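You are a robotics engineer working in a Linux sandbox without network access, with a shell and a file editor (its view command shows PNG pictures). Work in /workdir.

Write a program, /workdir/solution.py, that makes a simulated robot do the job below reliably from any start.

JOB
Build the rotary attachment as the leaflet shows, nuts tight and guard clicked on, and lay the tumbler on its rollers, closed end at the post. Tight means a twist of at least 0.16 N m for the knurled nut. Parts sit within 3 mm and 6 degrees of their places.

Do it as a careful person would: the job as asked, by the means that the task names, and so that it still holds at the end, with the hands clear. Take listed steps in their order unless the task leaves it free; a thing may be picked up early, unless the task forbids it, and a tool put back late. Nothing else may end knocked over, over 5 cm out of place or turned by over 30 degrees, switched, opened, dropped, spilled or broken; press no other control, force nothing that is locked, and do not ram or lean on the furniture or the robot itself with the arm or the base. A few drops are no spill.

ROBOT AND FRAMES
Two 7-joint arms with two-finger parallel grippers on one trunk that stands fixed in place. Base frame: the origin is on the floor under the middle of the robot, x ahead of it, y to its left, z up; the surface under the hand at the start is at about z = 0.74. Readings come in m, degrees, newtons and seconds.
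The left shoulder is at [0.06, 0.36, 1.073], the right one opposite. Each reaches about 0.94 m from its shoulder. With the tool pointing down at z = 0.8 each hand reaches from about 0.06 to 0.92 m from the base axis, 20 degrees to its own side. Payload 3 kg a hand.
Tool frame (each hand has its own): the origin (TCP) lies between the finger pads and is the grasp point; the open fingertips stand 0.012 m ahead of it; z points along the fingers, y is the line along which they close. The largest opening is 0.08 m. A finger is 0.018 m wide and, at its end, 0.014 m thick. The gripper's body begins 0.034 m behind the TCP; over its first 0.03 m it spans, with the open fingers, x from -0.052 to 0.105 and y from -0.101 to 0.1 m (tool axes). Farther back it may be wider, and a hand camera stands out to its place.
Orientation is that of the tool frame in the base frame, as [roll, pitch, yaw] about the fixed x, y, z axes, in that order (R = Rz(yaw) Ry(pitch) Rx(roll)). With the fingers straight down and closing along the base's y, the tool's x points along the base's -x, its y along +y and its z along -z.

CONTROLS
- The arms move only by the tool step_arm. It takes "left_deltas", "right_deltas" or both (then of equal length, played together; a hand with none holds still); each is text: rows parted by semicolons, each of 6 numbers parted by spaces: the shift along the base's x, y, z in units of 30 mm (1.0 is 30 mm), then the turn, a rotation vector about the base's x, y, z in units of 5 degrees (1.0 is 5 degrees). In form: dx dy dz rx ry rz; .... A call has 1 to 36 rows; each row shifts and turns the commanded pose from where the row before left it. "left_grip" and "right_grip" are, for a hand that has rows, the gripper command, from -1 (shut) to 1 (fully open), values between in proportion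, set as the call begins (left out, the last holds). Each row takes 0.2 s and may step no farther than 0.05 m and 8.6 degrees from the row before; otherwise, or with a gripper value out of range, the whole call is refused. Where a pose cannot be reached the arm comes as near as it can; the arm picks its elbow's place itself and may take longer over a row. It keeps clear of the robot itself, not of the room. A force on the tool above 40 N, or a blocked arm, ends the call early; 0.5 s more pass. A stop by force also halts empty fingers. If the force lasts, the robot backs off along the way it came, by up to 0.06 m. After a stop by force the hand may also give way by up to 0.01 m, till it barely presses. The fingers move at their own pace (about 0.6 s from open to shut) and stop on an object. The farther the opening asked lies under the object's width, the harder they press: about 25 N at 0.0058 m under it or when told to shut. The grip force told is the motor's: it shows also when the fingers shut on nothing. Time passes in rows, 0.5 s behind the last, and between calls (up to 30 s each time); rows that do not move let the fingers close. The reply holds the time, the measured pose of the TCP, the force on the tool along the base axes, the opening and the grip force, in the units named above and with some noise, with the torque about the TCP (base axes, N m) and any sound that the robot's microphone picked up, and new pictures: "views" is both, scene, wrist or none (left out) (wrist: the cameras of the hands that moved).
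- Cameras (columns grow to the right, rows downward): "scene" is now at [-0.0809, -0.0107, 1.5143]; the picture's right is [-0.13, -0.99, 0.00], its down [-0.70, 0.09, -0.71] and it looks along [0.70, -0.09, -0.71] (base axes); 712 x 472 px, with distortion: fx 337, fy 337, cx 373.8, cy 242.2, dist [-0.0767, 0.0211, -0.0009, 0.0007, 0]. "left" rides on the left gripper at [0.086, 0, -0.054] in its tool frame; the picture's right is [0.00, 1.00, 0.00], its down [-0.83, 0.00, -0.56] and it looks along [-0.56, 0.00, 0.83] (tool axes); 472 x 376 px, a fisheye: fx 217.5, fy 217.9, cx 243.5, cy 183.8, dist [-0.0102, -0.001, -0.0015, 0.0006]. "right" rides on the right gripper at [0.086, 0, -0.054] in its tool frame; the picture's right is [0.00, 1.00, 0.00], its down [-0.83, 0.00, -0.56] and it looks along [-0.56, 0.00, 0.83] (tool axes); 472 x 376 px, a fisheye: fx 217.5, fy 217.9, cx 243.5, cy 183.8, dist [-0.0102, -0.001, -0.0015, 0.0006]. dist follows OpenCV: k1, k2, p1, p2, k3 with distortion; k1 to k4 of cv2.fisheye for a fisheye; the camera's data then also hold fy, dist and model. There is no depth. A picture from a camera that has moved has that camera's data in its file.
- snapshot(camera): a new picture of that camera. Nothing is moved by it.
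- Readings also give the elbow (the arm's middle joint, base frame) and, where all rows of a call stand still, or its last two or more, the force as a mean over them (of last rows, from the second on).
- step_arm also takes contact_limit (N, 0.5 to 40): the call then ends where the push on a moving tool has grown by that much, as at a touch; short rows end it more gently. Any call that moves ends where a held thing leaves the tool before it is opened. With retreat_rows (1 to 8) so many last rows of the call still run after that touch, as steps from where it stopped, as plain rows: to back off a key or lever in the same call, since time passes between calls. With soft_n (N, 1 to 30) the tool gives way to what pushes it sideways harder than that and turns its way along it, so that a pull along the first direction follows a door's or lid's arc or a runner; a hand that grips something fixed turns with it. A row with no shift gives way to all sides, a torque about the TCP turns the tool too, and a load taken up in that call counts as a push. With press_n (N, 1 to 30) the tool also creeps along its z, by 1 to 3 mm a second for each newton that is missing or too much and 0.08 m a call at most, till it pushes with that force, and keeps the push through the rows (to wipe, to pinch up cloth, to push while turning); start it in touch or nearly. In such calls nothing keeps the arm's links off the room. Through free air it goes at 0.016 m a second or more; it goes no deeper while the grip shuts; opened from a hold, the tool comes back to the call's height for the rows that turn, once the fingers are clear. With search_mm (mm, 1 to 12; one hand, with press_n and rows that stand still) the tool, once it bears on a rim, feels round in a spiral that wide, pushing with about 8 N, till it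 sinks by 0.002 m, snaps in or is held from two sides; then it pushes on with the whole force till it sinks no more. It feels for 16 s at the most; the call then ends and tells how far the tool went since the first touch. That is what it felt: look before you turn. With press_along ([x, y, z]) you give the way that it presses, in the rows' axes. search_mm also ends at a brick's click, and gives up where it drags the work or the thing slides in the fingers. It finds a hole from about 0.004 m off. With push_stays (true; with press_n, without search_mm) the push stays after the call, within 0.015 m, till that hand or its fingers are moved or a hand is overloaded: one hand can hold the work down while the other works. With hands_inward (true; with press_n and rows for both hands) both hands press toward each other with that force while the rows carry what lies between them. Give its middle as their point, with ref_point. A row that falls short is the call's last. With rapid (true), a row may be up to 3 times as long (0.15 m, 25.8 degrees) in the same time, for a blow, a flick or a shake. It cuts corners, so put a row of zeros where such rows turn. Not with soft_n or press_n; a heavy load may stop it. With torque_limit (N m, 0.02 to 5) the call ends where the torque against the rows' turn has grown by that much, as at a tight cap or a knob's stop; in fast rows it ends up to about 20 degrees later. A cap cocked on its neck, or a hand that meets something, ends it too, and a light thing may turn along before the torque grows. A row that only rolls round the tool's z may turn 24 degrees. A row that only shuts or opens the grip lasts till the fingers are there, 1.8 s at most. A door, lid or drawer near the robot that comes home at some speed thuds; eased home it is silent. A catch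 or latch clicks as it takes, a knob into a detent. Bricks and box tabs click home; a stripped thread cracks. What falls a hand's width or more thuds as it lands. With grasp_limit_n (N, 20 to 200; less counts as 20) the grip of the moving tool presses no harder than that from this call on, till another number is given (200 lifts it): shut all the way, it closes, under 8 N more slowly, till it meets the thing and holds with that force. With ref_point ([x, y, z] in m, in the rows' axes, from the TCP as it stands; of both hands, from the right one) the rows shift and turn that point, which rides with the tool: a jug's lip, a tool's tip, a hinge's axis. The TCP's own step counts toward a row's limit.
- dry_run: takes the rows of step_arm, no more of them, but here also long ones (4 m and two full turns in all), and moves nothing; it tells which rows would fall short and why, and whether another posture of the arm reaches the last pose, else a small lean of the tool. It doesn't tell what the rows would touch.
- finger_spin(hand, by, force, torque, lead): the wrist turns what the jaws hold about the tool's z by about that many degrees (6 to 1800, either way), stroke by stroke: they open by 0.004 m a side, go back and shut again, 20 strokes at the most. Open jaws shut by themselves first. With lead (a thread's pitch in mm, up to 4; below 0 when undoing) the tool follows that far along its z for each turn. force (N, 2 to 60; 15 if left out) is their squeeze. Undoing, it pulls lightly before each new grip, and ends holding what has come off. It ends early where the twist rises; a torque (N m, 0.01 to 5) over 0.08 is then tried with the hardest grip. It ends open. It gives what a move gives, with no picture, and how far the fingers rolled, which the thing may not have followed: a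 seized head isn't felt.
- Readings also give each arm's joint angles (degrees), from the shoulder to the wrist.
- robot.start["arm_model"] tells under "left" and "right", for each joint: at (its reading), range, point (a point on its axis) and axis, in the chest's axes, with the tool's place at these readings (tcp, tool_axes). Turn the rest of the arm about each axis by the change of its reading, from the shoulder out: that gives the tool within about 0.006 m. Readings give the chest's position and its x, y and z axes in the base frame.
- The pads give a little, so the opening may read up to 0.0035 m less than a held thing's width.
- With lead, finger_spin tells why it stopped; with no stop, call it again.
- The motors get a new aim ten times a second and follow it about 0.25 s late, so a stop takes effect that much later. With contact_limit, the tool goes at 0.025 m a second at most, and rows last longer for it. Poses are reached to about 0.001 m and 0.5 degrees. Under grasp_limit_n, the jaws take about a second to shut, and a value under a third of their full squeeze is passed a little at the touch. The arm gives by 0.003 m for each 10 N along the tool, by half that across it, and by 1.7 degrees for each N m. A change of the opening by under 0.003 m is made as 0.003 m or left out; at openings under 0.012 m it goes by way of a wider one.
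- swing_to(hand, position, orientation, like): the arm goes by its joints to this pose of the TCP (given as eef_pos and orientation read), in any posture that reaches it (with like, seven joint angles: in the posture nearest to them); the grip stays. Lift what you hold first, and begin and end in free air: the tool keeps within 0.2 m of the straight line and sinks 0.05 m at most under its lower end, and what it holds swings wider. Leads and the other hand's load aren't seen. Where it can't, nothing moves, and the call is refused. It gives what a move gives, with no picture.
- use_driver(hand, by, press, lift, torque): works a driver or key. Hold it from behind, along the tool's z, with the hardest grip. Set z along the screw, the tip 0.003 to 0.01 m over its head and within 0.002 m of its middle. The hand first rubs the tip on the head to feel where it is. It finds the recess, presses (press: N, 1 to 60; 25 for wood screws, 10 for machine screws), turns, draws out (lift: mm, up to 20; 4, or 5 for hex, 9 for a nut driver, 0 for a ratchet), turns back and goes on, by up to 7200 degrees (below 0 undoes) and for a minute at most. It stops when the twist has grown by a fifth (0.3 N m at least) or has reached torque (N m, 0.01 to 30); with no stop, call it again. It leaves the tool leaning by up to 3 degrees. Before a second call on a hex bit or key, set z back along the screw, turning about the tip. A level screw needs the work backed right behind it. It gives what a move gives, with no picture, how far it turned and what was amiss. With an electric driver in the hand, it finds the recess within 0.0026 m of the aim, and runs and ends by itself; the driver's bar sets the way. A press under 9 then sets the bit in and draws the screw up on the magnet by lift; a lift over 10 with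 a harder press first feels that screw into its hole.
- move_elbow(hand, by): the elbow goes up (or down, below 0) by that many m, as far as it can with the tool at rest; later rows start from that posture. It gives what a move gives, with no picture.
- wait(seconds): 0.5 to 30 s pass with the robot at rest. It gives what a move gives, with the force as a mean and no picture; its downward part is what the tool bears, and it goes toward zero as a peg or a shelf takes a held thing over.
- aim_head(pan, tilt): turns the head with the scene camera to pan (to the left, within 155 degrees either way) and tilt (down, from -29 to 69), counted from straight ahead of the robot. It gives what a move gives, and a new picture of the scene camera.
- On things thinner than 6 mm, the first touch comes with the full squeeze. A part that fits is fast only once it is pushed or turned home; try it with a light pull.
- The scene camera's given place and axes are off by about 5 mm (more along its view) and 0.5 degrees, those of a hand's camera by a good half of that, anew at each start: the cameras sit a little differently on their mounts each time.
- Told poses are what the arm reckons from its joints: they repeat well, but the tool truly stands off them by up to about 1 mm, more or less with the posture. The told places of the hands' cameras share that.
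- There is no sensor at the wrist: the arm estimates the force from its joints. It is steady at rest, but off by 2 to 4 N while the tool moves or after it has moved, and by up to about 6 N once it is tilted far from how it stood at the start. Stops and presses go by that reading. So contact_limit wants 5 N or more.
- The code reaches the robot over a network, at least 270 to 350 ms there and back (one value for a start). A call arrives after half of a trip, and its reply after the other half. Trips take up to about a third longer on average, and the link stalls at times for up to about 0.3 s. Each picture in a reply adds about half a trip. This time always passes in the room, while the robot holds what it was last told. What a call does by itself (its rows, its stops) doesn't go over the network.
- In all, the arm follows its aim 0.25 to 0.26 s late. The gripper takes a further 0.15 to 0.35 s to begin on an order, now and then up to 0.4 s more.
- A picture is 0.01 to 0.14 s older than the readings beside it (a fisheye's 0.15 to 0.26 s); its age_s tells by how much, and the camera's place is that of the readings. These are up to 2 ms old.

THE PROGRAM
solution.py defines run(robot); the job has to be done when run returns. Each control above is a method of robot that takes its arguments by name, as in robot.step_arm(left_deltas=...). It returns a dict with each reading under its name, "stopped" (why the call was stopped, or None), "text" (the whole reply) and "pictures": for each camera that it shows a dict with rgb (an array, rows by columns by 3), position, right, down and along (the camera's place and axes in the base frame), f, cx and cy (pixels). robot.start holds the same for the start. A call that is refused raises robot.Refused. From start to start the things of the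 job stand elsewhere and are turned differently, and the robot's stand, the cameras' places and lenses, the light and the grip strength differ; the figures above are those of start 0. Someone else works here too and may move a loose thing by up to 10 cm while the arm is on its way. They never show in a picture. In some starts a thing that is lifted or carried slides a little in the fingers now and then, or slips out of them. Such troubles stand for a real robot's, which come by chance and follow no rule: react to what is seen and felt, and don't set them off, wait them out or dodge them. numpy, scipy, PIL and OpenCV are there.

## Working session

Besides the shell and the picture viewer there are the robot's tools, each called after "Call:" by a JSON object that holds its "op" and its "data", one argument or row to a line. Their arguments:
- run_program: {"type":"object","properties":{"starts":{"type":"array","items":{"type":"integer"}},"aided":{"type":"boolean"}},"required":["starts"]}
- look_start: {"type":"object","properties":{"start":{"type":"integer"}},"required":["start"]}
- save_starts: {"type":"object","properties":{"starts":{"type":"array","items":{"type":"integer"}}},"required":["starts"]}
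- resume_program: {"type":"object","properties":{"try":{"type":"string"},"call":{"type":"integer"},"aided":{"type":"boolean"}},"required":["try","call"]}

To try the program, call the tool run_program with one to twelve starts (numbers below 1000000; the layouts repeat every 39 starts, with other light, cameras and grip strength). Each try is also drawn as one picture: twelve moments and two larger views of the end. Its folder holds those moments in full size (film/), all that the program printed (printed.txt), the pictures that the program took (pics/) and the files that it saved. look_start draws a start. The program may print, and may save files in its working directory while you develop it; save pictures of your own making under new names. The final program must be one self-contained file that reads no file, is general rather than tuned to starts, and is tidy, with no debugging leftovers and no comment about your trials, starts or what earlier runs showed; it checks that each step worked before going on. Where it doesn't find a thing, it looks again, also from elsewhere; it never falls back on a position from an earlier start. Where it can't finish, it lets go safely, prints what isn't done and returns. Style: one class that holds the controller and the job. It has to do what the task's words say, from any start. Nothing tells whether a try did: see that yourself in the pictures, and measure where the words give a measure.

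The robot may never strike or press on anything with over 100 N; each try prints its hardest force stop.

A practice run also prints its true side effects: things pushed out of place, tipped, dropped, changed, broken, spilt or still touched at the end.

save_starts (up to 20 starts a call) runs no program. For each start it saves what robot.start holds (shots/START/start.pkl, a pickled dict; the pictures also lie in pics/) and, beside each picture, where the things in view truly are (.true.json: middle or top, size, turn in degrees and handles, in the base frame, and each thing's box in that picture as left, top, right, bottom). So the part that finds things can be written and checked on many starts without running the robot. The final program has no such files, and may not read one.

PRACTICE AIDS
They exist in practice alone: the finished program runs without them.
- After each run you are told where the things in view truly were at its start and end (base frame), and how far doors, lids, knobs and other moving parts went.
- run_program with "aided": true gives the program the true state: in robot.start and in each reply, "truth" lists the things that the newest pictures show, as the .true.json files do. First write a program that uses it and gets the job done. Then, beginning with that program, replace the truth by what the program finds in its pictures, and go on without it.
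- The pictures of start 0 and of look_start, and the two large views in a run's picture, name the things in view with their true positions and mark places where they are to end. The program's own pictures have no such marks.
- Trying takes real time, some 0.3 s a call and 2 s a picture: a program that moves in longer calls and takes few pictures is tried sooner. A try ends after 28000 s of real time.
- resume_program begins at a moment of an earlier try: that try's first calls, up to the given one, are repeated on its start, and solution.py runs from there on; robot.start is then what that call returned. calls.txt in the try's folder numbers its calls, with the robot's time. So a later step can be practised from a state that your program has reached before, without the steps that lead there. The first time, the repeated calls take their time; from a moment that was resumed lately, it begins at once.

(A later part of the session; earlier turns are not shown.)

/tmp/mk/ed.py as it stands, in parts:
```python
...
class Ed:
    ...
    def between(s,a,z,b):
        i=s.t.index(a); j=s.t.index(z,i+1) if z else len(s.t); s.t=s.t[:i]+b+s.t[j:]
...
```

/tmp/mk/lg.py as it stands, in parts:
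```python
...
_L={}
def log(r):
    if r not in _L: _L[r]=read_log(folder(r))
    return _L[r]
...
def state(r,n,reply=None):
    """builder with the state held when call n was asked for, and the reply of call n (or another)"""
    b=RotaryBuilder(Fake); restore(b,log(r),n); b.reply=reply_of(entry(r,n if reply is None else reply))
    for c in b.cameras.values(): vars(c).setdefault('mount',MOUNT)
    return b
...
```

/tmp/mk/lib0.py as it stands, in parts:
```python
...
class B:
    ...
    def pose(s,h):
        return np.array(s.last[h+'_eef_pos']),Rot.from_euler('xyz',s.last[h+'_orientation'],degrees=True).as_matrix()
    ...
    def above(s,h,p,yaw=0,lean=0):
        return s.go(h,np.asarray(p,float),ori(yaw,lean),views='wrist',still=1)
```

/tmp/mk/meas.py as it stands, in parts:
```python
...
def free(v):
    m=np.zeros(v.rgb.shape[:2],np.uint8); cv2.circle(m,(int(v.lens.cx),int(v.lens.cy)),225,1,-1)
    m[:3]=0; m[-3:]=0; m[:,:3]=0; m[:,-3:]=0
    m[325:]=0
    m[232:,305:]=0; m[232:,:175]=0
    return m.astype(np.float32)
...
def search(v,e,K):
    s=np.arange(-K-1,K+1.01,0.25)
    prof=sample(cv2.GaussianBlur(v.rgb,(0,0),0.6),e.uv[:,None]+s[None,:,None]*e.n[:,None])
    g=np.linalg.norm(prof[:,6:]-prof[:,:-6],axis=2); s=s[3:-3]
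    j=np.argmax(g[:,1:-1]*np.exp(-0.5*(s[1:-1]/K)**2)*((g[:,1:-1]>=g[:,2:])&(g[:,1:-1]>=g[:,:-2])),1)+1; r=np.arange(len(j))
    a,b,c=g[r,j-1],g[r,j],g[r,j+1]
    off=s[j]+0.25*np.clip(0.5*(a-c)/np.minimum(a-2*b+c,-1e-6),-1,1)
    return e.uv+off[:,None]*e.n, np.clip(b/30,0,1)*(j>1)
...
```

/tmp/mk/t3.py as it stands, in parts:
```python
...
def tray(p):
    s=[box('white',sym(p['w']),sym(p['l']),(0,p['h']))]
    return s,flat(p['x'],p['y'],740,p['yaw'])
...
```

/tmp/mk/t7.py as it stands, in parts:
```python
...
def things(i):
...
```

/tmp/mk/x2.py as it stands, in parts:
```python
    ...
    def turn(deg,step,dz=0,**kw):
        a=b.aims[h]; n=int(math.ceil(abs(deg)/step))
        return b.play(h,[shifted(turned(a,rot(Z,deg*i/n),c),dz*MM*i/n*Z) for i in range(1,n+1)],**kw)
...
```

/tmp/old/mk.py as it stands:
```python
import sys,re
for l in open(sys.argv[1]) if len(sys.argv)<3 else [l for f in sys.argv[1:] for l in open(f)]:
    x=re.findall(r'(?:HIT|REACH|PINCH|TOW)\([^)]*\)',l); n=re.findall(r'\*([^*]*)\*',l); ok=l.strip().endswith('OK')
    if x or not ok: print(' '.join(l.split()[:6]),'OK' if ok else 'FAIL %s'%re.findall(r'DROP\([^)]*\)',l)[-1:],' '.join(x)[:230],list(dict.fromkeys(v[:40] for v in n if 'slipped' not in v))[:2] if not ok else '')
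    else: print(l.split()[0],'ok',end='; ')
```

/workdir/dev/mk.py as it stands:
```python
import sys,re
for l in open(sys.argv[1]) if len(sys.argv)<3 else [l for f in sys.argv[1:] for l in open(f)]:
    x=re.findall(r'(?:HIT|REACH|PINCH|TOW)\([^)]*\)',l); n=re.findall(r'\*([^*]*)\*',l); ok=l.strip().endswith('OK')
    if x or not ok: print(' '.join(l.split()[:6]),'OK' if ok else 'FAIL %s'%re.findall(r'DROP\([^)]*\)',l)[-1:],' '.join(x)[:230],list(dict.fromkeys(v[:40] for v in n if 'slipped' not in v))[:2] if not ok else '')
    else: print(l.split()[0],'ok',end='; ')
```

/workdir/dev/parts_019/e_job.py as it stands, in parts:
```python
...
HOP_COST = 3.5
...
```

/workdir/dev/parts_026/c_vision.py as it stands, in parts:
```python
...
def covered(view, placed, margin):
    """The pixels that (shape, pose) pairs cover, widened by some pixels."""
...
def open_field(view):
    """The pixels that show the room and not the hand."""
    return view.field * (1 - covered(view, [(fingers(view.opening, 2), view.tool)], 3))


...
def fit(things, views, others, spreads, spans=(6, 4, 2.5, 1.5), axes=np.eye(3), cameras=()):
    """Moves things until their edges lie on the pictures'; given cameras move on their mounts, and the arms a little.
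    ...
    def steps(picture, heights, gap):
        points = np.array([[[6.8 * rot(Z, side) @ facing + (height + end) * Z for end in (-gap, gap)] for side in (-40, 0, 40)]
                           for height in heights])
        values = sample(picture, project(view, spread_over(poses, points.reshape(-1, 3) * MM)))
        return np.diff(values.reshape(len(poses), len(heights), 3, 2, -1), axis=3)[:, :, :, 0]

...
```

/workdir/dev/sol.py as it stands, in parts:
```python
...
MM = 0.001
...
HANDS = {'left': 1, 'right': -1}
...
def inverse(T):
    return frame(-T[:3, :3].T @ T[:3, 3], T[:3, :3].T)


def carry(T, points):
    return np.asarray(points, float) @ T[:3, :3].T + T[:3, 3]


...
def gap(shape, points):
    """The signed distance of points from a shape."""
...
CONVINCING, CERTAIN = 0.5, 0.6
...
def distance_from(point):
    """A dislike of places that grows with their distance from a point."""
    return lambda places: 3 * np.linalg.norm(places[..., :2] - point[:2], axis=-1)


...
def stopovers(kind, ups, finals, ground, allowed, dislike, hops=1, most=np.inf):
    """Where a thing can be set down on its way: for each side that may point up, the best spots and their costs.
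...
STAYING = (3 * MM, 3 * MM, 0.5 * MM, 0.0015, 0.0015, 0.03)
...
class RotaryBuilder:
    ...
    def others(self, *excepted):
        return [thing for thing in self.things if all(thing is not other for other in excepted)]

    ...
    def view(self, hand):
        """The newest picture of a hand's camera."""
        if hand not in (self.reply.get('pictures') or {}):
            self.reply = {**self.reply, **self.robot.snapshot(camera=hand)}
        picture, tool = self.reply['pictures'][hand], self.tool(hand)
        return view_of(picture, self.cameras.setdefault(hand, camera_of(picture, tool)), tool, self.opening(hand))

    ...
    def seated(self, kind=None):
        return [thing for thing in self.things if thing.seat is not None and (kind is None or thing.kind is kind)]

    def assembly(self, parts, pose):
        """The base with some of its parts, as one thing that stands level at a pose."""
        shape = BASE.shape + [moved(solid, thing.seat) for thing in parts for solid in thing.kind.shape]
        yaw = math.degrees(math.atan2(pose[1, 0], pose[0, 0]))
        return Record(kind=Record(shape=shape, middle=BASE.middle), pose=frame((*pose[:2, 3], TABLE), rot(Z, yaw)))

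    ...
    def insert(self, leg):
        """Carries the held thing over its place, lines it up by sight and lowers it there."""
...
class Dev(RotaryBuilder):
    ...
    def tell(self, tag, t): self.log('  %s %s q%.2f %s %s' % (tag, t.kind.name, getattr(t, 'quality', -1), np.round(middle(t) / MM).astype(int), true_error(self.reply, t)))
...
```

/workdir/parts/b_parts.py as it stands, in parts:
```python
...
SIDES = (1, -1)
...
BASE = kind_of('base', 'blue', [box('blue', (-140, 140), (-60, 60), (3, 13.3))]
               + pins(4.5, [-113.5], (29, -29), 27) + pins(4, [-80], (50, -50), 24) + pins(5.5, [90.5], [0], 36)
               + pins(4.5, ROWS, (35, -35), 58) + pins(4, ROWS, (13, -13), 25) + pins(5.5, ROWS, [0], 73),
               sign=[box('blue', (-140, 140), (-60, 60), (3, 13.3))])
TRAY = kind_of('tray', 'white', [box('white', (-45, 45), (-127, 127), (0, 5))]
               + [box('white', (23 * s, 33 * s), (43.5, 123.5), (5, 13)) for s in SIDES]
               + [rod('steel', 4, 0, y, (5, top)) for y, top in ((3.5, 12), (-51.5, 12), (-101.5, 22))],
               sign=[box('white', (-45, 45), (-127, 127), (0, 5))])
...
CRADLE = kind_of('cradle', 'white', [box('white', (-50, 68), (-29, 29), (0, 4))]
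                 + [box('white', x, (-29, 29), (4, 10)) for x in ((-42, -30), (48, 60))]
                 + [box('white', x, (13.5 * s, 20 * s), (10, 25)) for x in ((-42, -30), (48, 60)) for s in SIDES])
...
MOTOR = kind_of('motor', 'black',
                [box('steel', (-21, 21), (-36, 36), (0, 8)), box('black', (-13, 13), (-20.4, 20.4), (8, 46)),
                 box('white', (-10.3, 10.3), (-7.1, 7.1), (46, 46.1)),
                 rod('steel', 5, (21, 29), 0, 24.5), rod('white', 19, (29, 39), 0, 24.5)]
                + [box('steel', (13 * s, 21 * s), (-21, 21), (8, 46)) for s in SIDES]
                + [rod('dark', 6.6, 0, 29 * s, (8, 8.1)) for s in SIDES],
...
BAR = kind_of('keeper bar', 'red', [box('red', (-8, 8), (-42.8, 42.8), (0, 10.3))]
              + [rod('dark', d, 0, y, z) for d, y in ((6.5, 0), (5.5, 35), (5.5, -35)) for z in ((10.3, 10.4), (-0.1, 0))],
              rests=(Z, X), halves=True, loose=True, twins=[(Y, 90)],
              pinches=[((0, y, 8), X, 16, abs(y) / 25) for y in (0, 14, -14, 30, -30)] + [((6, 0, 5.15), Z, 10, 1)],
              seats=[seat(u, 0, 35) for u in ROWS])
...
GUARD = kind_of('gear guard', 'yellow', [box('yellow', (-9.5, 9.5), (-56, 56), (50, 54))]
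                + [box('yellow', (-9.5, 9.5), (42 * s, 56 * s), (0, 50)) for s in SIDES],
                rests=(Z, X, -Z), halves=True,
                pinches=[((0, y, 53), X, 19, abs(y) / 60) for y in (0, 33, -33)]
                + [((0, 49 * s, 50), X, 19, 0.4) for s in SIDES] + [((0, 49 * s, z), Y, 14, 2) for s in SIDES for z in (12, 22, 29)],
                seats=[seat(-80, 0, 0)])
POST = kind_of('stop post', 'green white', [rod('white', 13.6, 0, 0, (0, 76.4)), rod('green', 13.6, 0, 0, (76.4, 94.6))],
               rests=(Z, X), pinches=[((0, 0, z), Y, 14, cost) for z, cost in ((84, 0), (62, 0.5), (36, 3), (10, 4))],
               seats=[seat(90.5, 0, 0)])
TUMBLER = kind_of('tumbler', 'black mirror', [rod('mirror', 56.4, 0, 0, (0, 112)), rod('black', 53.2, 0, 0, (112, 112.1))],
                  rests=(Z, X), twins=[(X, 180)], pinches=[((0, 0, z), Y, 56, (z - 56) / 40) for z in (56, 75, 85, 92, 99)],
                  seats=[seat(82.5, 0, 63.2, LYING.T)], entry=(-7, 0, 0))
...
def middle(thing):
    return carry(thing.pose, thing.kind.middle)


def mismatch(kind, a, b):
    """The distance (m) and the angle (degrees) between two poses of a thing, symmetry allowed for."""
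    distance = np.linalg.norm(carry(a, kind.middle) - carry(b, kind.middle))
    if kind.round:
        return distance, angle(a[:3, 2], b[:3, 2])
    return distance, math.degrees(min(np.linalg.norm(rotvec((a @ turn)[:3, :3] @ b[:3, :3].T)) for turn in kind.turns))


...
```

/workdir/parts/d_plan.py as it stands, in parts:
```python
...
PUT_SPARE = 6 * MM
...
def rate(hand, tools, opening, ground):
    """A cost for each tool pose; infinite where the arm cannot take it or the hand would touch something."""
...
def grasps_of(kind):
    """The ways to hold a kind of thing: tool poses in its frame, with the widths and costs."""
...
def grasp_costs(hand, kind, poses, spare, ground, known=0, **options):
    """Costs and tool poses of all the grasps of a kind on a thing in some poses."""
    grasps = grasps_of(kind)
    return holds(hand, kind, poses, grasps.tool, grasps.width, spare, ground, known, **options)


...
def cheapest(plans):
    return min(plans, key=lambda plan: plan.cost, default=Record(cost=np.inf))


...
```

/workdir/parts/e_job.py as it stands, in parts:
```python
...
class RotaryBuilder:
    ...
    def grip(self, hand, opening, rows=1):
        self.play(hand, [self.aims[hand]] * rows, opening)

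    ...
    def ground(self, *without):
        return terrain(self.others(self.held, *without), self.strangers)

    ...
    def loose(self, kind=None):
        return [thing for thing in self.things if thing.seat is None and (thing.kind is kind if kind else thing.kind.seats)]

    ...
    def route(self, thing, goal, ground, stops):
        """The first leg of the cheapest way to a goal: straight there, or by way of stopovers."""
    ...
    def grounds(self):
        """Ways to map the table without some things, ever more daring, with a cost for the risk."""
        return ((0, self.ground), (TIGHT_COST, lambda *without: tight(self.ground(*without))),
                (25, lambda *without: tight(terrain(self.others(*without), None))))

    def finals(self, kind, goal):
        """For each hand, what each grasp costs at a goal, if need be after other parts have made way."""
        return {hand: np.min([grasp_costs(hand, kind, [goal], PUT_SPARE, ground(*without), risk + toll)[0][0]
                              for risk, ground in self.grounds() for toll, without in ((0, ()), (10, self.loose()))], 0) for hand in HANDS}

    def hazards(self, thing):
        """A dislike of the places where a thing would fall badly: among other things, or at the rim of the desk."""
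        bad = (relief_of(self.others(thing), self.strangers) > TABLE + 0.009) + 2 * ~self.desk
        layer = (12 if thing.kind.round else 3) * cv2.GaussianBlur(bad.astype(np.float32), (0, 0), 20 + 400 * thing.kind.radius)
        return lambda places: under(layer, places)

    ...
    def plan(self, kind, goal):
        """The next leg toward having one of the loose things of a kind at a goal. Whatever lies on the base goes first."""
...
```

View /workdir/dev/m.png

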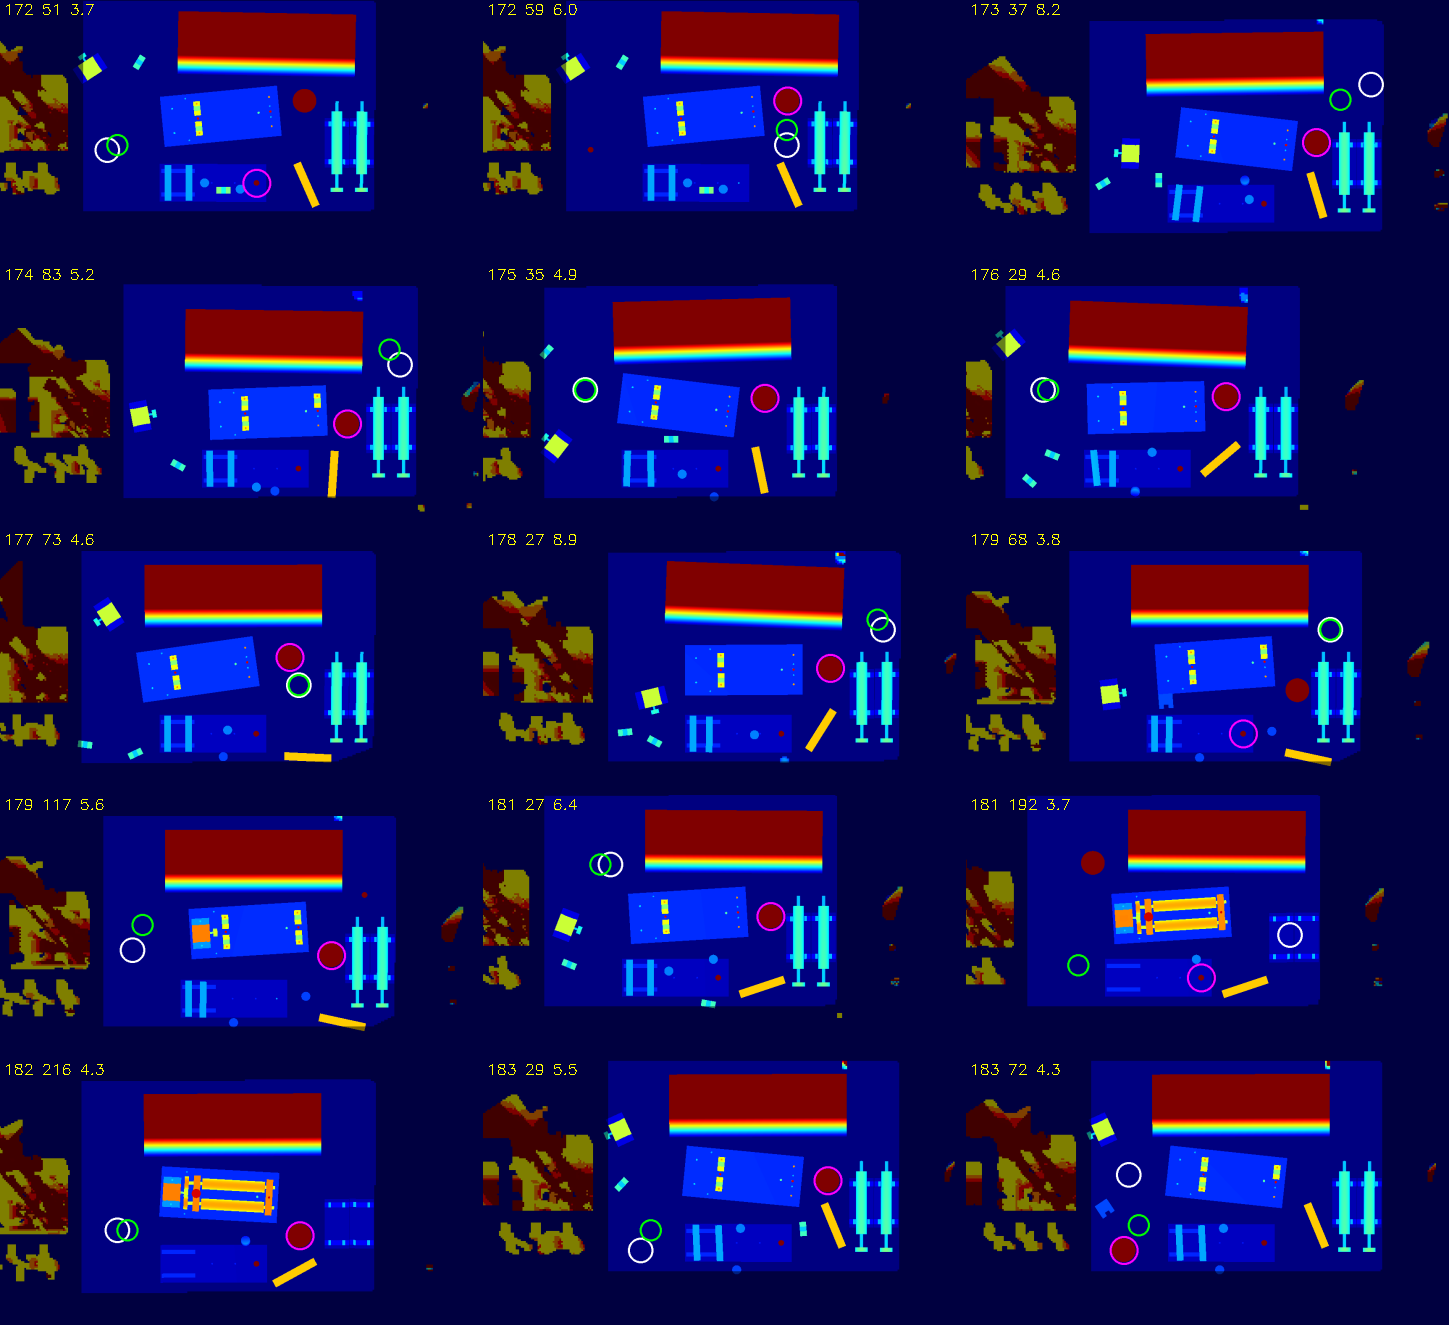

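```bash
cd /workdir; grep -n "support" parts/*.py; sed -n '/^def fit(/,/^def clearest/p' parts/c_vision.py; cd dev; cat > /tmp/t6.py <<'E'
import sys; sys.path.insert(0,'/workdir/dev')
from lg import *
for r in sys.argv[1:]:
    r='026_start'+r; out=[]
    for e in log(r):
        if e['stack'].endswith('insert>travel') and e['reply']['pictures']:
            n=e['n']; b=state(r,n+1,n); b0=state(r,n,n)
            if not b.held or b.held.kind not in (TUMBLER,MOTOR,GUARD): continue
            h=b.working; v=b.view(h)
            fixed=[t for t in b.seated() if not t.kind.round]
            whole=b.assembly(fixed,b0.base.pose)
            fit([whole],[v],b.others(b.base,*fixed),[STAYING],(8,5,3,1.5))
            out.append('%s%d q%.2f n%d d%.1f'%(b.held.kind.name.split()[-1][:2],n,whole.quality,whole.support,mismatch(BASE,whole.pose,b0.base.pose)[0]/MM))
    print(r,'; '.join(out)); sys.modules['lg']._L.clear()
E
python /tmp/t6.py 172 173 174 175 176 177 178 179 180 181 182 183
```

```text
parts/c_vision.py:231:                thing.quality, thing.support = 0, 0
parts/c_vision.py:244:            thing.support = share[mine].sum()
parts/c_vision.py:245:            thing.quality = (share * match)[mine].sum() / (thing.support + 6)
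parts/c_vision.py:293:    gain = (thing.quality - 0.3) * thing.support - (rival.quality - 0.3) * rival.support
parts/c_vision.py:294:    if thing.quality < rival.quality + 0.04 or gain < 0.03 * max(thing.support, rival.support):
parts/d_plan.py:183:    thing.pose, thing.quality, thing.support = best.pose, best.quality, best.support
def fit(things, views, others, spreads, spans=(6, 4, 2.5, 1.5), axes=np.eye(3), cameras=()):
    """Moves things until their edges lie on the pictures'; given cameras move on their mounts, and the arms a little.

    Each thing is held to its first pose by six spreads (shifts and turns along the given axes).
    Afterwards it has a quality from 0 to 1 and the number of edge points that were in view.
    """
    bodies = [*things, *cameras, *(views if cameras else ())]
    slots = {id(body): slice(6 * i, 6 * i + 6) for i, body in enumerate(bodies)}
    spreads = list(spreads) + [MOUNTING] * len(cameras)
    stiffness = 1 / np.concatenate(spreads + [ARM_ERROR] * (len(bodies) - len(spreads))) ** 2
    drift = np.zeros(len(stiffness))
    for body in bodies[len(things):]:
        drift[slots[id(body)]] = np.r_[body.error[:3, 3], rotvec(body.error[:3, :3])]
    for span in spans:
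        rows = []
        for thing, view in itertools.product(things + [None] * bool(cameras), views):
            edges = outline(view, thing, others) if thing else pad_edges(view)
            if edges is None:
                continue
            offset, merit = edge_offsets(view, edges, span)
            nudged = project(view, edges.points + 1e-5 * np.eye(3)[:, None]) - edges.pixels
            pull = (nudged * edges.normals).sum(2).T / 1e-5
            movers = [(thing, frame(middle(thing), axes), 1), (view, view.tool, -1)] if thing else []
            table = np.zeros((len(offset), len(drift)))
            for body, origin, sign in movers + [(view.camera, eye_of(view), -1)]:
                if id(body) in slots:
                    lever = np.cross(edges.points - origin[:3, 3], pull)
                    table[:, slots[id(body)]] = sign * np.hstack([pull @ origin[:3, :3], lever @ origin[:3, :3]])
            rows.append((table, offset, merit, edges.weights, np.full(len(offset), id(thing))))
        if not rows:
            for thing in things:
                thing.quality, thing.support = 0, 0
            return
        table, offset, merit, share, owner = map(np.concatenate, zip(*rows))
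        step = np.zeros(len(drift))
        for width in (span, span / 2, span / 3):
            weight = share * merit / (1 + ((offset - table @ step) / width) ** 2) / max(1, span / 2) ** 2
            normal = table.T @ (table * weight[:, None]) + np.diag(stiffness)
            step = np.linalg.solve(normal, table.T @ (weight * offset) - stiffness * drift)
        drift += step
        match = np.minimum(1, merit / 0.4) * np.exp(-0.5 * ((offset - table @ step) / 1.1) ** 2)
        for thing in things:
            origin, mine = frame(middle(thing), axes), owner == id(thing)
            thing.pose = origin @ nudge(step[slots[id(thing)]]) @ inverse(origin) @ thing.pose
            thing.support = share[mine].sum()
            thing.quality = (share * match)[mine].sum() / (thing.support + 6)
        for body in bodies[len(things):]:
            body.error = body.error @ nudge(step[slots[id(body)]])
        for view in views if cameras else ():
            view.tool = view.tool @ nudge(step[slots[id(view)]])


def dangle(pose, axes, pads, view):
    """How far the post has swung (degrees) and slid (m) in the pads, by its foot and the rim of its cap: its flanks hardly tell."""
    ways = np.array(list(itertools.product(np.arange(-20, 20.1, 0.25), np.arange(-8, 15, 0.5) * MM)))
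    poses = np.array([shifted(turned(pose, rot(axes[:, 1], turn), pads), -down * axes[:, 2]) for turn, down in ways])
    facing = unit(carry(inverse(pose), eye_of(view)[:3, 3]) * [1, 1, 0])

    def steps(picture, heights, gap):
        points = np.array([[[6.8 * rot(Z, side) @ facing + (height + end) * Z for end in (-gap, gap)] for side in (-40, 0, 40)]
                           for height in heights])
        values = sample(picture, project(view, spread_over(poses, points.reshape(-1, 3) * MM)))
        return np.diff(values.reshape(len(poses), len(heights), 3, 2, -1), axis=3)[:, :, :, 0]

    cap = steps(np.clip(-view.tone[0], -0.1, 0.6), [76.4], 1).mean((1, 2, 3))
    jumps = np.linalg.norm(steps(view.shade, (0, 7, 11, 15, 19), 2), axis=-1).mean(2)
    foot = np.maximum(0, jumps[:, 0] - jumps[:, 1:].max(1))
    return ways[np.argmax(4 * cap + foot / (foot + 0.1) - 0.1 * np.log1p(np.abs(ways[:, 0]) ** 2 / 9))]


def pinched(thing, taken, view, others):
    """The best fit of a held thing, which may have slid down or swung between the pads since it was taken in a given pose."""
    axes, pads, best = view.tool[:3, :3] @ thing.axes, carry(view.tool, PAD_CENTRE * Z), Record(merit=-1)
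    downs, swinging = (0, 6 * MM, 12 * MM), 0.13 if thing.kind.radius > 0.04 else 0.25
    ways = [(AS_TAKEN, 0, 0, 0)] + [(SLID, 0.07, 0, down) for down in downs]
    ways += [(SWUNG, swinging, turn, down) for turn in (0, 12, -12, 25, -25) for down in downs]
    if thing.kind is POST:
        ways = [(np.array(AS_TAKEN) / 50, 0, *dangle(view.tool @ taken, axes, pads, view))]
    kind = Record(shape=thing.kind.shape, middle=carry(inverse(taken), PAD_CENTRE * Z))
    for spreads, doubt, turn, down in ways:
        pose = shifted(turned(view.tool @ taken, rot(axes[:, 1], turn), pads), -down * axes[:, 2])
        guess = Record(kind=kind, taken=taken, pose=pose)
        fit([guess], [view], others, [spreads], NEAR_SPANS, axes)
        across, _, up = (middle(guess) - pads) @ axes / MM
        guess.merit = guess.quality - doubt - np.clip(0.02 * (abs(across) - 2), 0, 0.1) - np.clip(0.04 * (up - 1.5), 0, 0.1)
        best = max(best, guess, key=lambda option: option.merit)
        if best.merit > 0.68 and spreads is SWUNG:
            break
    return best


def outdoes(views, thing, rival, others):
    """Whether a look-alike pose beats the expected one: by its edges, on average and in sum, and by its colours."""
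    gain = (thing.quality - 0.3) * thing.support - (rival.quality - 0.3) * rival.support
    if thing.quality < rival.quality + 0.04 or gain < 0.03 * max(thing.support, rival.support):
        return False
    placed, total, count = [(t.kind.shape, t.pose) for t in (thing, rival, *others)], 0, 20
    for view in views:
        pixels = 2.0 * np.argwhere((covered(view, placed[:2], 0) * open_field(view))[::2, ::2])[:, ::-1]
        stuffs = []
        for solids in (gather([own] + placed[2:]) for own in placed[:2]):
            index = cast(solids, eye_of(view)[:3, 3], rays_of(view, pixels))[0]
            stuffs.append(np.where(index >= 0, solids.stuff[index], 'table'))
        differ = stuffs[0] != stuffs[1]
        count += differ.sum()
        total += sum(side * sample(likeness(view, stuff), pixels[differ & (shown == stuff)]).sum()
                     for side, shown in zip(SIDES, stuffs) for stuff in set(shown[differ]))
    return total > 0.2 * count


def clearest(things):
026_start172 mo124 q0.85 n151 d1.2; mo125 q0.84 n129 d0.7; gu365 q0.69 n592 d0.7; gu366 q0.69 n581 d0.6; tu400 q0.64 n21 d1.9; tu402 q0.59 n22 d1.7; tu403 q0.74 n156 d1.8
026_start173 mo82 q0.76 n171 d0.2; mo83 q0.82 n130 d0.9; gu296 q0.69 n624 d2.4; gu297 q0.69 n577 d0.4; tu332 q0.87 n53 d1.0; tu333 q0.66 n143 d0.9
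026_start174 mo152 q0.86 n124 d0.5; mo153 q0.79 n125 d0.4; gu352 q0.68 n609 d2.3; gu353 q0.73 n593 d0.6; tu384 q0.84 n57 d0.3; tu386 q0.83 n60 d0.5; tu387 q0.75 n145 d0.7
026_start175 mo91 q0.71 n431 d1.6; mo92 q0.62 n539 d0.6; gu308 q0.70 n603 d1.3; gu309 q0.66 n628 d0.5; tu340 q0.70 n23 d0.9; tu342 q0.74 n48 d1.3; tu343 q0.73 n155 d1.5; tu345 q0.75 n156 d1.1
026_start176 mo61 q0.77 n289 d2.3; mo63 q0.71 n138 d0.3; mo72 q0.75 n164 d1.1; mo73 q0.83 n123 d0.3; gu267 q0.63 n608 d0.7; gu268 q0.64 n646 d0.5; tu295 q0.70 n20 d1.7; tu297 q0.71 n49 d1.4; tu298 q0.71 n166 d1.4; tu300 q0.69 n169 d1.2
026_start177 mo128 q0.80 n148 d0.8; mo129 q0.83 n128 d0.4; gu391 q0.67 n575 d1.4; gu392 q0.63 n661 d0.4; tu422 q0.68 n19 d1.2; tu424 q0.67 n20 d1.3; tu425 q0.79 n138 d0.6
026_start178 mo64 q0.83 n165 d0.6; mo65 q0.82 n137 d1.0; gu279 q0.66 n618 d2.3; gu280 q0.69 n558 d0.4; tu332 q0.85 n43 d1.9; tu334 q0.84 n51 d1.6; tu335 q0.69 n133 d0.8
026_start179 mo112 q0.85 n121 d1.4; mo113 q0.80 n124 d0.3; gu324 q0.71 n597 d2.1; gu325 q0.69 n561 d1.7; tu364 q0.75 n191 d2.4; tu377 q0.00 n0 d0.2; tu379 q0.00 n0 d0.2; tu419 q0.77 n470 d0.7; tu420 q0.71 n422 d0.1
026_start180 mo124 q0.77 n144 d1.8; mo125 q0.84 n124 d0.4; gu384 q0.66 n562 d0.5; gu385 q0.67 n721 d0.8; tu414 q0.50 n21 d0.7; tu416 q0.59 n16 d0.7; tu417 q0.78 n145 d0.4
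026_start181 mo77 q0.71 n438 d2.8; mo78 q0.63 n545 d0.7; gu315 q0.72 n594 d1.4; gu316 q0.70 n604 d0.7
026_start182 mo79 q0.81 n152 d1.8; mo80 q0.81 n140 d0.1; gu307 q0.71 n562 d1.9; gu308 q0.72 n629 d0.4; tu359 q0.00 n0 d0.4; tu361 q0.00 n0 d0.4; tu366 q0.75 n175 d0.7
026_start183 mo123 q0.69 n356 d1.9; mo125 q0.69 n356 d1.9; mo126 q0.58 n420 d0.6; gu356 q0.69 n640 d2.9; gu358 q0.69 n638 d2.7; gu359 q0.70 n584 d0.2
```

```bash
cd /workdir/dev; cat > /tmp/e1.py <<'E'
import sys; sys.path.insert(0,'/workdir/dev')
from ed import Ed
with Ed('parts/e_job.py') as R:
    R('''        """Brings the place of the base, and of all that sits on it, up to date. Tells whether the views show it."""
''','''        """Brings the place of the base and of its parts up to date. Tells False if it is missed where it should be in view."""
''')
    R('''        if search and whole.quality < 1.1 * CONVINCING:
''','''        if self.held and whole.support < 30:
            return True
        if search and whole.quality < 1.1 * CONVINCING:
''')
    R('''                best.cost += risk + HOP_COST - min(costs.min() for _, costs in stops)
''','''                best.cost += risk + HOP_COST * (1 + (kind is TUMBLER)) - min(costs.min() for _, costs in stops)
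''')
    R('''            dislike = distance_from(np.array([0.68, np.clip((middle(things[0])[1] + goal[1, 3]) / 2, -0.05, 0.15)]))
            ups, hops = (kind.rests, 3) if thorough else (kind.rests[:1], 1)
            return stopovers(kind, ups, self.finals(kind, goal), self.ground(), self.desk, dislike, hops)
''','''            detour = distance_from(np.array([0.68, np.clip((middle(things[0])[1] + goal[1, 3]) / 2, -0.05, 0.15)]))
            hazards, (ups, hops) = self.hazards(things[0]), (kind.rests, 3) if thorough else (kind.rests[:1], 1)
            return stopovers(kind, ups, self.finals(kind, goal), self.ground(), self.desk,
                             lambda places: detour(places) + 0.5 * hazards(places), hops)
''')
E
python /tmp/e1.py; cd ..; ./build.sh; cd dev; export OMP_NUM_THREADS=1; wc -l /tmp/mock_old.txt; pgrep -f mock.py; (nohup python mock.py 0 $(seq 0 2 38) > /tmp/mock_new1.txt 2>&1 &);  (nohup python mock.py 0 $(seq 1 2 38) > /tmp/mock_new2.txt 2>&1 &); sleep 570; wc -l /tmp/mock_new*
```

```text
32 /tmp/mock_old.txt
12383
  13 /tmp/mock_new1.txt
  11 /tmp/mock_new2.txt
  24 total
```

```bash
cd /workdir; awk 'length>130 {print FILENAME":"FNR": "$0}' parts/*.py | sed 's/parts\///'
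```

```text
b_parts.py:9: def kind_of(name, stuffs, shape, rests=(Z,), halves=False, twins=(), pinches=(), seats=(), sign=None, loose=False, entry=(0, 0, 0)):
b_parts.py:25:                   turns=np.array([frame(turn=rot(Z, a)) for a in turns]), twins=[turned(np.eye(4), rot(*twin), core) for twin in twins],
b_parts.py:92:                 + [((0, 49 * s, 50), X, 19, 0.4) for s in SIDES] + [((0, 49 * s, z), Y, 14, 2) for s in SIDES for z in (12, 22, 29)],
c_vision.py:92:     """How much each pixel looks like a stuff, from 0 to 1. Polished steel shows the table from the side and is pale from above."""
c_vision.py:119:     return open_field(view) * (1 - covered(view, [(t.kind.shape, t.pose) for t in known if t.kind not in (BASE, TRAY, CRADLE)], 1))
c_vision.py:253:     """How far the post has swung (degrees) and slid (m) in the pads, by its foot and the rim of its cap: its flanks hardly tell."""
c_vision.py:380:     distance, expected = (cv2.resize(np.float32(layer), view.field.shape[::-1], interpolation=cv2.INTER_NEAREST) for layer in (distance, expected))
c_vision.py:418:             turns, places = Rotation.from_rotvec(0.5 * steps[:, :3]).as_matrix() @ turns[best], places[best] + 0.012 * steps[:, 3:]
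d_plan.py:218:     """Tool poses in which the tips of the shut fingers rest on one of some points: for each point, each lean and many headings."""
d_plan.py:269:                 if touch > 0.14 and all(gap(bulk, carry(tool, points)).min() > room for points, room in ((tips, 1.5 * MM), (body, 3 * MM))):
d_plan.py:439:     sides = [Record(spots=np.array(spots), rest=np.inf, toll=HOP_COST + 3 * (up is not kind.rests[0]) + dislike(np.array(spots)[:, :3, 3]))
e_job.py:78:         """Keeps track of the commanded pose. The tool misses it by a little each time; a clear miss in free air means that it has drifted."""
e_job.py:159:         """Turns the shoulder back if it has come round the wrong way, which cuts the reach: the elbow swings from ahead to behind."""
e_job.py:377:             ends = [side * carry(inverse(tray.pose), middle(thing))[1] for kind, side in ((BAR, 1), (POST, -1)) for thing in self.loose(kind)]
e_job.py:502:                 yield Record(cost=cost + costs[spot, 0] + rests[spot] + 4 + self.unrest * self.chance.random(), hand=hand, thing=thing,
e_job.py:503:                              ground=ground, grip=grip, width=width, target=spots[spot], rest=rests[spot], tools=[tool, tools[spot, 0]], rough=True)
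e_job.py:522:                               for risk, ground in self.grounds() for toll, without in ((0, ()), (10, self.loose()))], 0) for hand in HANDS}
e_job.py:563:                     blockers = [thing for thing in spare if np.isinf(rate(free.hand, np.array(free.tools), free.width + free.ground.spare / 2, ground(
e_job.py:604:         """The best way to slide a thing to where it can be gripped, with shut fingertips on its top: a hand, its pose and a shift."""
e_job.py:623:                 totals = rate(hand, track, 0, ground).reshape(-1, 4).mean(1) + merits + self.unrest * self.chance.random(len(shifts))
e_job.py:624:                 options.append(Record(cost=0.3 * costs[row] + totals.min(), hand=hand, tool=tools[row], shift=shifts[totals.argmin()]))
e_job.py:635:                 cost = 2 * cost + (25 / (count - 1) if count > 3 else np.inf) + 6 * (1 + grip[2, 2]) + 0.3 * (hand != self.working)
e_job.py:636:                 options.append(Record(cost=cost, hand=hand, thing=nut, ground=ground, width=0.026, tools=list(tools[first:first + count]),
f_job.py:55:             costs, tools = holds(hand, thing.kind, spots, inverse(thing.in_hand)[None], np.array([opening]), 0, margins, ease=True)
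f_job.py:162:         """Whether a thing sits in its seat, by the view at hand or else by a look from two sides. One view doesn't tell if the post leans."""
f_job.py:286:         costs = lean_of(tools) / 20 + np.repeat([0, 0.3, 0.3, 0.6, 0.6], len(tools) // 5) + self.unrest * self.chance.random(len(tools))
```

```bash
cd /workdir; sed -n '116,120p;378,381p;416,419p' parts/c_vision.py; cat > /tmp/e1.py <<'E'
import sys; sys.path.insert(0,'/workdir/dev')
from ed import Ed
with Ed('parts/b_parts.py') as R:
    R("seats=(), sign=None, loose=False, entry=(0, 0, 0)):","seats=(), sign=None, loose=False,\n            entry=(0, 0, 0)):")
    R("for a in turns]), twins=[turned","for a in turns]),\n                  twins=[turned")
    R("for s in SIDES] + [((0, 49 * s, z), Y, 14, 2)","for s in SIDES]\n                + [((0, 49 * s, z), Y, 14, 2)")
with Ed('parts/c_vision.py') as R:
    R('''from 0 to 1. Polished steel shows the table from the side and is pale from above."""''','''from 0 to 1. Polished steel mirrors the table and is pale from above."""''')
    R('''    return open_field(view) * (1 - covered(view, [(t.kind.shape, t.pose) for t in known if t.kind not in (BASE, TRAY, CRADLE)], 1))''',
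      '''    placed = [(thing.kind.shape, thing.pose) for thing in known if thing.kind not in (BASE, TRAY, CRADLE)]
    return open_field(view) * (1 - covered(view, placed, 1))''')
    R('''in the pads, by its foot and the rim of its cap: its flanks hardly tell."""''','''in the pads, by its foot and the rim of its cap."""''')
    R('''interpolation=cv2.INTER_NEAREST) for layer in (distance, expected))''','''interpolation=cv2.INTER_NEAREST)
                          for layer in (distance, expected))''')
    R('''            turns, places = Rotation.from_rotvec(0.5 * steps[:, :3]).as_matrix() @ turns[best], places[best] + 0.012 * steps[:, 3:]''',
      '''            turns = Rotation.from_rotvec(0.5 * steps[:, :3]).as_matrix() @ turns[best]
            places = places[best] + 0.012 * steps[:, 3:]''')
with Ed('parts/d_plan.py') as R:
    R('''Tool poses in which the tips of the shut fingers rest on one of some points: for each point, each lean and many headings.''',
      '''Tool poses in which the shut fingertips rest on a point: for each of the points, each lean and many headings.''')
    R('''                if touch > 0.14 and all(gap(bulk, carry(tool, points)).min() > room for points, room in ((tips, 1.5 * MM), (body, 3 * MM))):
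''','''                rooms = (gap(bulk, carry(tool, points)).min() > room * MM for points, room in ((tips, 1.5), (body, 3)))
                if touch > 0.14 and all(rooms):
''')
    R('''rest=np.inf, toll=HOP_COST''','''rest=np.inf,
                    toll=HOP_COST''')
with Ed('parts/e_job.py') as R:
    R('''Keeps track of the commanded pose. The tool misses it by a little each time; a clear miss in free air means that it has drifted.''',
      '''Keeps track of the commanded pose. The tool always misses it a little; a clear miss in free air means drift.''')
    R('''Turns the shoulder back if it has come round the wrong way, which cuts the reach: the elbow swings from ahead to behind.''',
      '''Turns the shoulder back if it has come round the wrong way, which cuts the reach.''')
    R('''            ends = [side * carry(inverse(tray.pose), middle(thing))[1] for kind, side in ((BAR, 1), (POST, -1)) for thing in self.loose(kind)]''',
      '''            ends = [side * carry(inverse(tray.pose), middle(thing))[1]
                    for kind, side in ((BAR, 1), (POST, -1)) for thing in self.loose(kind)]''')
    R.between('''                yield Record(cost=cost + costs[spot, 0]''','''    def route(''','''                cost += costs[spot, 0] + rests[spot] + 4 + self.unrest * self.chance.random()
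                yield Record(cost=cost, hand=hand, thing=thing, ground=ground, grip=grip, width=width, target=spots[spot],
                             rest=rests[spot], tools=[tool, tools[spot, 0]], rough=True)

''')
    R.between('''        return {hand: np.min([grasp_costs(hand, kind, [goal]''','''    def hazards(''','''        grounds = [(ground(*without), risk + toll) for risk, ground in self.grounds()
                   for toll, without in ((0, ()), (10, self.loose()))]
        return {hand: np.min([grasp_costs(hand, kind, [goal], PUT_SPARE, *ground)[0][0] for ground in grounds], 0)
                for hand in HANDS}

''')
    R.between('''                    blockers = [thing for thing in spare if np.isinf''','''                    for thing in blockers:''','''                    blockers = [thing for thing in spare
                                if hindered(free, ground(free.thing, *(other for other in spare if other is not thing)))]
''')
    R('''The best way to slide a thing to where it can be gripped, with shut fingertips on its top: a hand, its pose and a shift.''',
      '''The best way to slide a thing, under the shut fingertips, to where it can be gripped: a hand, its pose and a shift.''')
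    R.between('''                totals = rate(hand, track, 0, ground)''','''        return cheapest(options)''','''                totals = rate(hand, track, 0, ground).reshape(-1, 4).mean(1) + merits + self.whims(len(shifts))
                cost, shift = 0.3 * costs[row] + totals.min(), shifts[totals.argmin()]
                options.append(Record(cost=cost, hand=hand, tool=tools[row], shift=shift))
''')
    R.between('''                cost = 2 * cost + (25''','''        return cheapest(options)''','''                cost = 2 * cost + (25 / (count - 1) if count > 3 else np.inf) + 6 * (1 + grip[2, 2])
                options.append(Record(cost=cost + 0.3 * (hand != self.working), hand=hand, thing=nut, ground=ground, width=0.026,
                                      tools=tools[first:first + count], grip=inverse(nut.pose) @ tools[first],
                                      sweep=10 * (count - 1)))
''')
    R('''4 + self.unrest * self.chance.random()''','''4 + self.whims()''')
    R('''        """For each hand, the grasps on a thing as it lies. When a step drags on, chance makes others come first."""
        noise = self.unrest * self.chance.random(len(grasps_of(thing.kind).cost))
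''','''        """For each hand, the grasps on a thing as it lies."""
        noise = self.whims(len(grasps_of(thing.kind).cost))
''')
    R('''    # Planning

''','''    # Planning

    def whims(self, count=None):
        """Chance costs that grow when a step drags on, so that other ways get their turn."""
        return self.unrest * self.chance.random(count)

''')
with Ed('parts/d_plan.py') as R:
    R('''def in_the_way(plan''','''def hindered(plan, ground):
    return np.isinf(rate(plan.hand, np.array(plan.tools), plan.width + plan.ground.spare / 2, ground)).any()


def in_the_way(plan''')
with Ed('parts/f_job.py') as R:
    R('''        ways, opening = [], thing.width + PUT_SPARE
''','''        ways, grips, opening = [], inverse(thing.in_hand)[None], thing.width + PUT_SPARE
''')
    R("spots, inverse(thing.in_hand)[None], np.array([opening])","spots, grips, np.array([opening])")
    R('''Whether a thing sits in its seat, by the view at hand or else by a look from two sides. One view doesn't tell if the post leans.''',
      '''Whether a thing sits in its seat, by the view at hand or else from two sides. One view can't tell if the post leans.''')
    R("self.unrest * self.chance.random(len(tools))","self.whims(len(tools))")
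E
python /tmp/e1.py;  awk 'length>130 {print FILENAME":"FNR": "length}' parts/*.py; wc -l /tmp/mock_new*
```

```text
def unclaimed(view, known):
    """The pixels that show neither the hand nor a known thing, save those on which others may lie."""
    return open_field(view) * (1 - covered(view, [(t.kind.shape, t.pose) for t in known if t.kind not in (BASE, TRAY, CRADLE)], 1))

    expected[np.where(index >= 0, printed, ~under(table_top, floor))] = 1
    likes = [likeness(view, 'pale' if stuff in ('mirror', 'white') else stuff) for stuff in stuffs]
    distance, expected = (cv2.resize(np.float32(layer), view.field.shape[::-1], interpolation=cv2.INTER_NEAREST) for layer in (distance, expected))
    return distance, np.stack([2 * like / (like + expected + 0.15) - 1 for like in (*likes, np.max(likes, 0))], -1)
            pose = frame(places[best[0]] - turns[best[0]] @ kind.middle, turns[best[0]])
            steps = wobble * chance.normal(size=(len(best), 6)) * chance.random((len(best), 1))
            turns, places = Rotation.from_rotvec(0.5 * steps[:, :3]).as_matrix() @ turns[best], places[best] + 0.012 * steps[:, 3:]
        yield pose
  14 /tmp/mock_new1.txt
  12 /tmp/mock_new2.txt
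  26 total
```

```bash
cd /workdir/dev; while pgrep -f mock.py >/dev/null; do sleep 10; done; python mk.py /tmp/mock_old.txt; echo; python mk.py /tmp/mock_new1.txt /tmp/mock_new2.txt; echo; cat > mc.py <<'E'
import sys,re
for fs in sys.argv[1:]:
    L=[l for f in fs.split(',') for l in open(f)]
    tk=[re.findall(r'\b(\w\w)([>~]?)[LR](\d+)/(\d+)\((\d+)\)',l) for l in L]
    print(fs,len(L),'takes %.1f'%(sum(map(len,tk))/len(L)),'tumbler %.2f'%(sum(t[0]=='tu' for k in tk for t in k)/len(L)),'rough',sum(t[1]=='~' for k in tk for t in k),'final>=9:',sum(t[1]=='' and int(t[4])>=9 for k in tk for t in k),'cpu',sum(int(re.search(r'cpu(\d+)',l).group(1)) for l in L)//len(L),'t',sum(int(re.search(r' t(\d+)',l).group(1)) for l in L)//len(L))
E
python mc.py /tmp/mock_old.txt /tmp/mock_new1.txt,/tmp/mock_new2.txt; cat /tmp/mock_new?.txt | grep -o 'tu[LR][0-9/]*([0-9]*)' | sort | uniq -c | sort -rn | tr '\n' ' '; cat /tmp/mock_new?.txt | grep -o '[a-z][a-z][LR][0-9/]*([0-9]*)' | awk -F'[()]' '$2>=9' | tr '\n' ' '
```

```text
L0 ok; L1 ok; L2 ok; L3 ok; L4 ok; L5 ok; L6 ok; L7 ok; L8 ok; L9 ok; L10 ok; L11 ok; L12 ok; L13 ok; L14 ok; L15 ok; L16 ok; L17 ok; L18 ok; L19 ok; L20 ok; L21 ok; L22 ok; L23 ok; L24 ok; L25 ok; L26 ok; L27 ok; L28 ok; L29 ok; L30 ok; L31 ok; L32 ok; L33 ok; L34 ok; L35 ok; L36 ok; L37 ok; L38 ok; 
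L0 ok; L2 ok; L4 ok; L6 ok; L8 ok; L10 ok; L12 ok; L14 ok; L16 ok; L18 ok; L20 ok; L22 ok; L24 ok; L26 ok; L28 ok; L30 ok; L32 ok; L34 ok; L36 ok; L38 ok; L1 ok; L3 ok; L5 ok; L7 ok; L9 ok; L11 ok; L13 ok; L15 ok; L17 ok; L19 ok; L21 ok; L23 ok; L25 ok; L27 ok; L29 ok; L31 ok; L33 ok; L35 ok; L37 ok; 
/tmp/mock_old.txt 39 takes 16.2 tumbler 1.87 rough 3 final>=9: 14 cpu 29 t 714
/tmp/mock_new1.txt,/tmp/mock_new2.txt 39 takes 16.3 tumbler 1.82 rough 4 final>=9: 22 cpu 35 t 726
     17 tuL52/37(6)       9 tuL60/30(6)       4 tuR67/24(8)       3 tuL52/37(7)       2 tuL60/30(7)       1 tuR67/24(10)       1 tuR60/31(7)       1 tuL60/31(9)       1 tuL52/38(8) roR22/23(10) baR45/45(9) blL37/37(12) baL0/0(9) roR15/33(12) roR15/33(12) moL45/45(11) roL22/24(17) roR0/30(13) blR37/37(16) roR15/24(10) baL7/7(9) roR15/17(11) roR23/23(9) baL0/0(9) blL37/37(9) roR15/10(12) baL0/0(10) tuR67/24(10) roR23/40(18) roR7/26(11) tuL60/31(9) 
```

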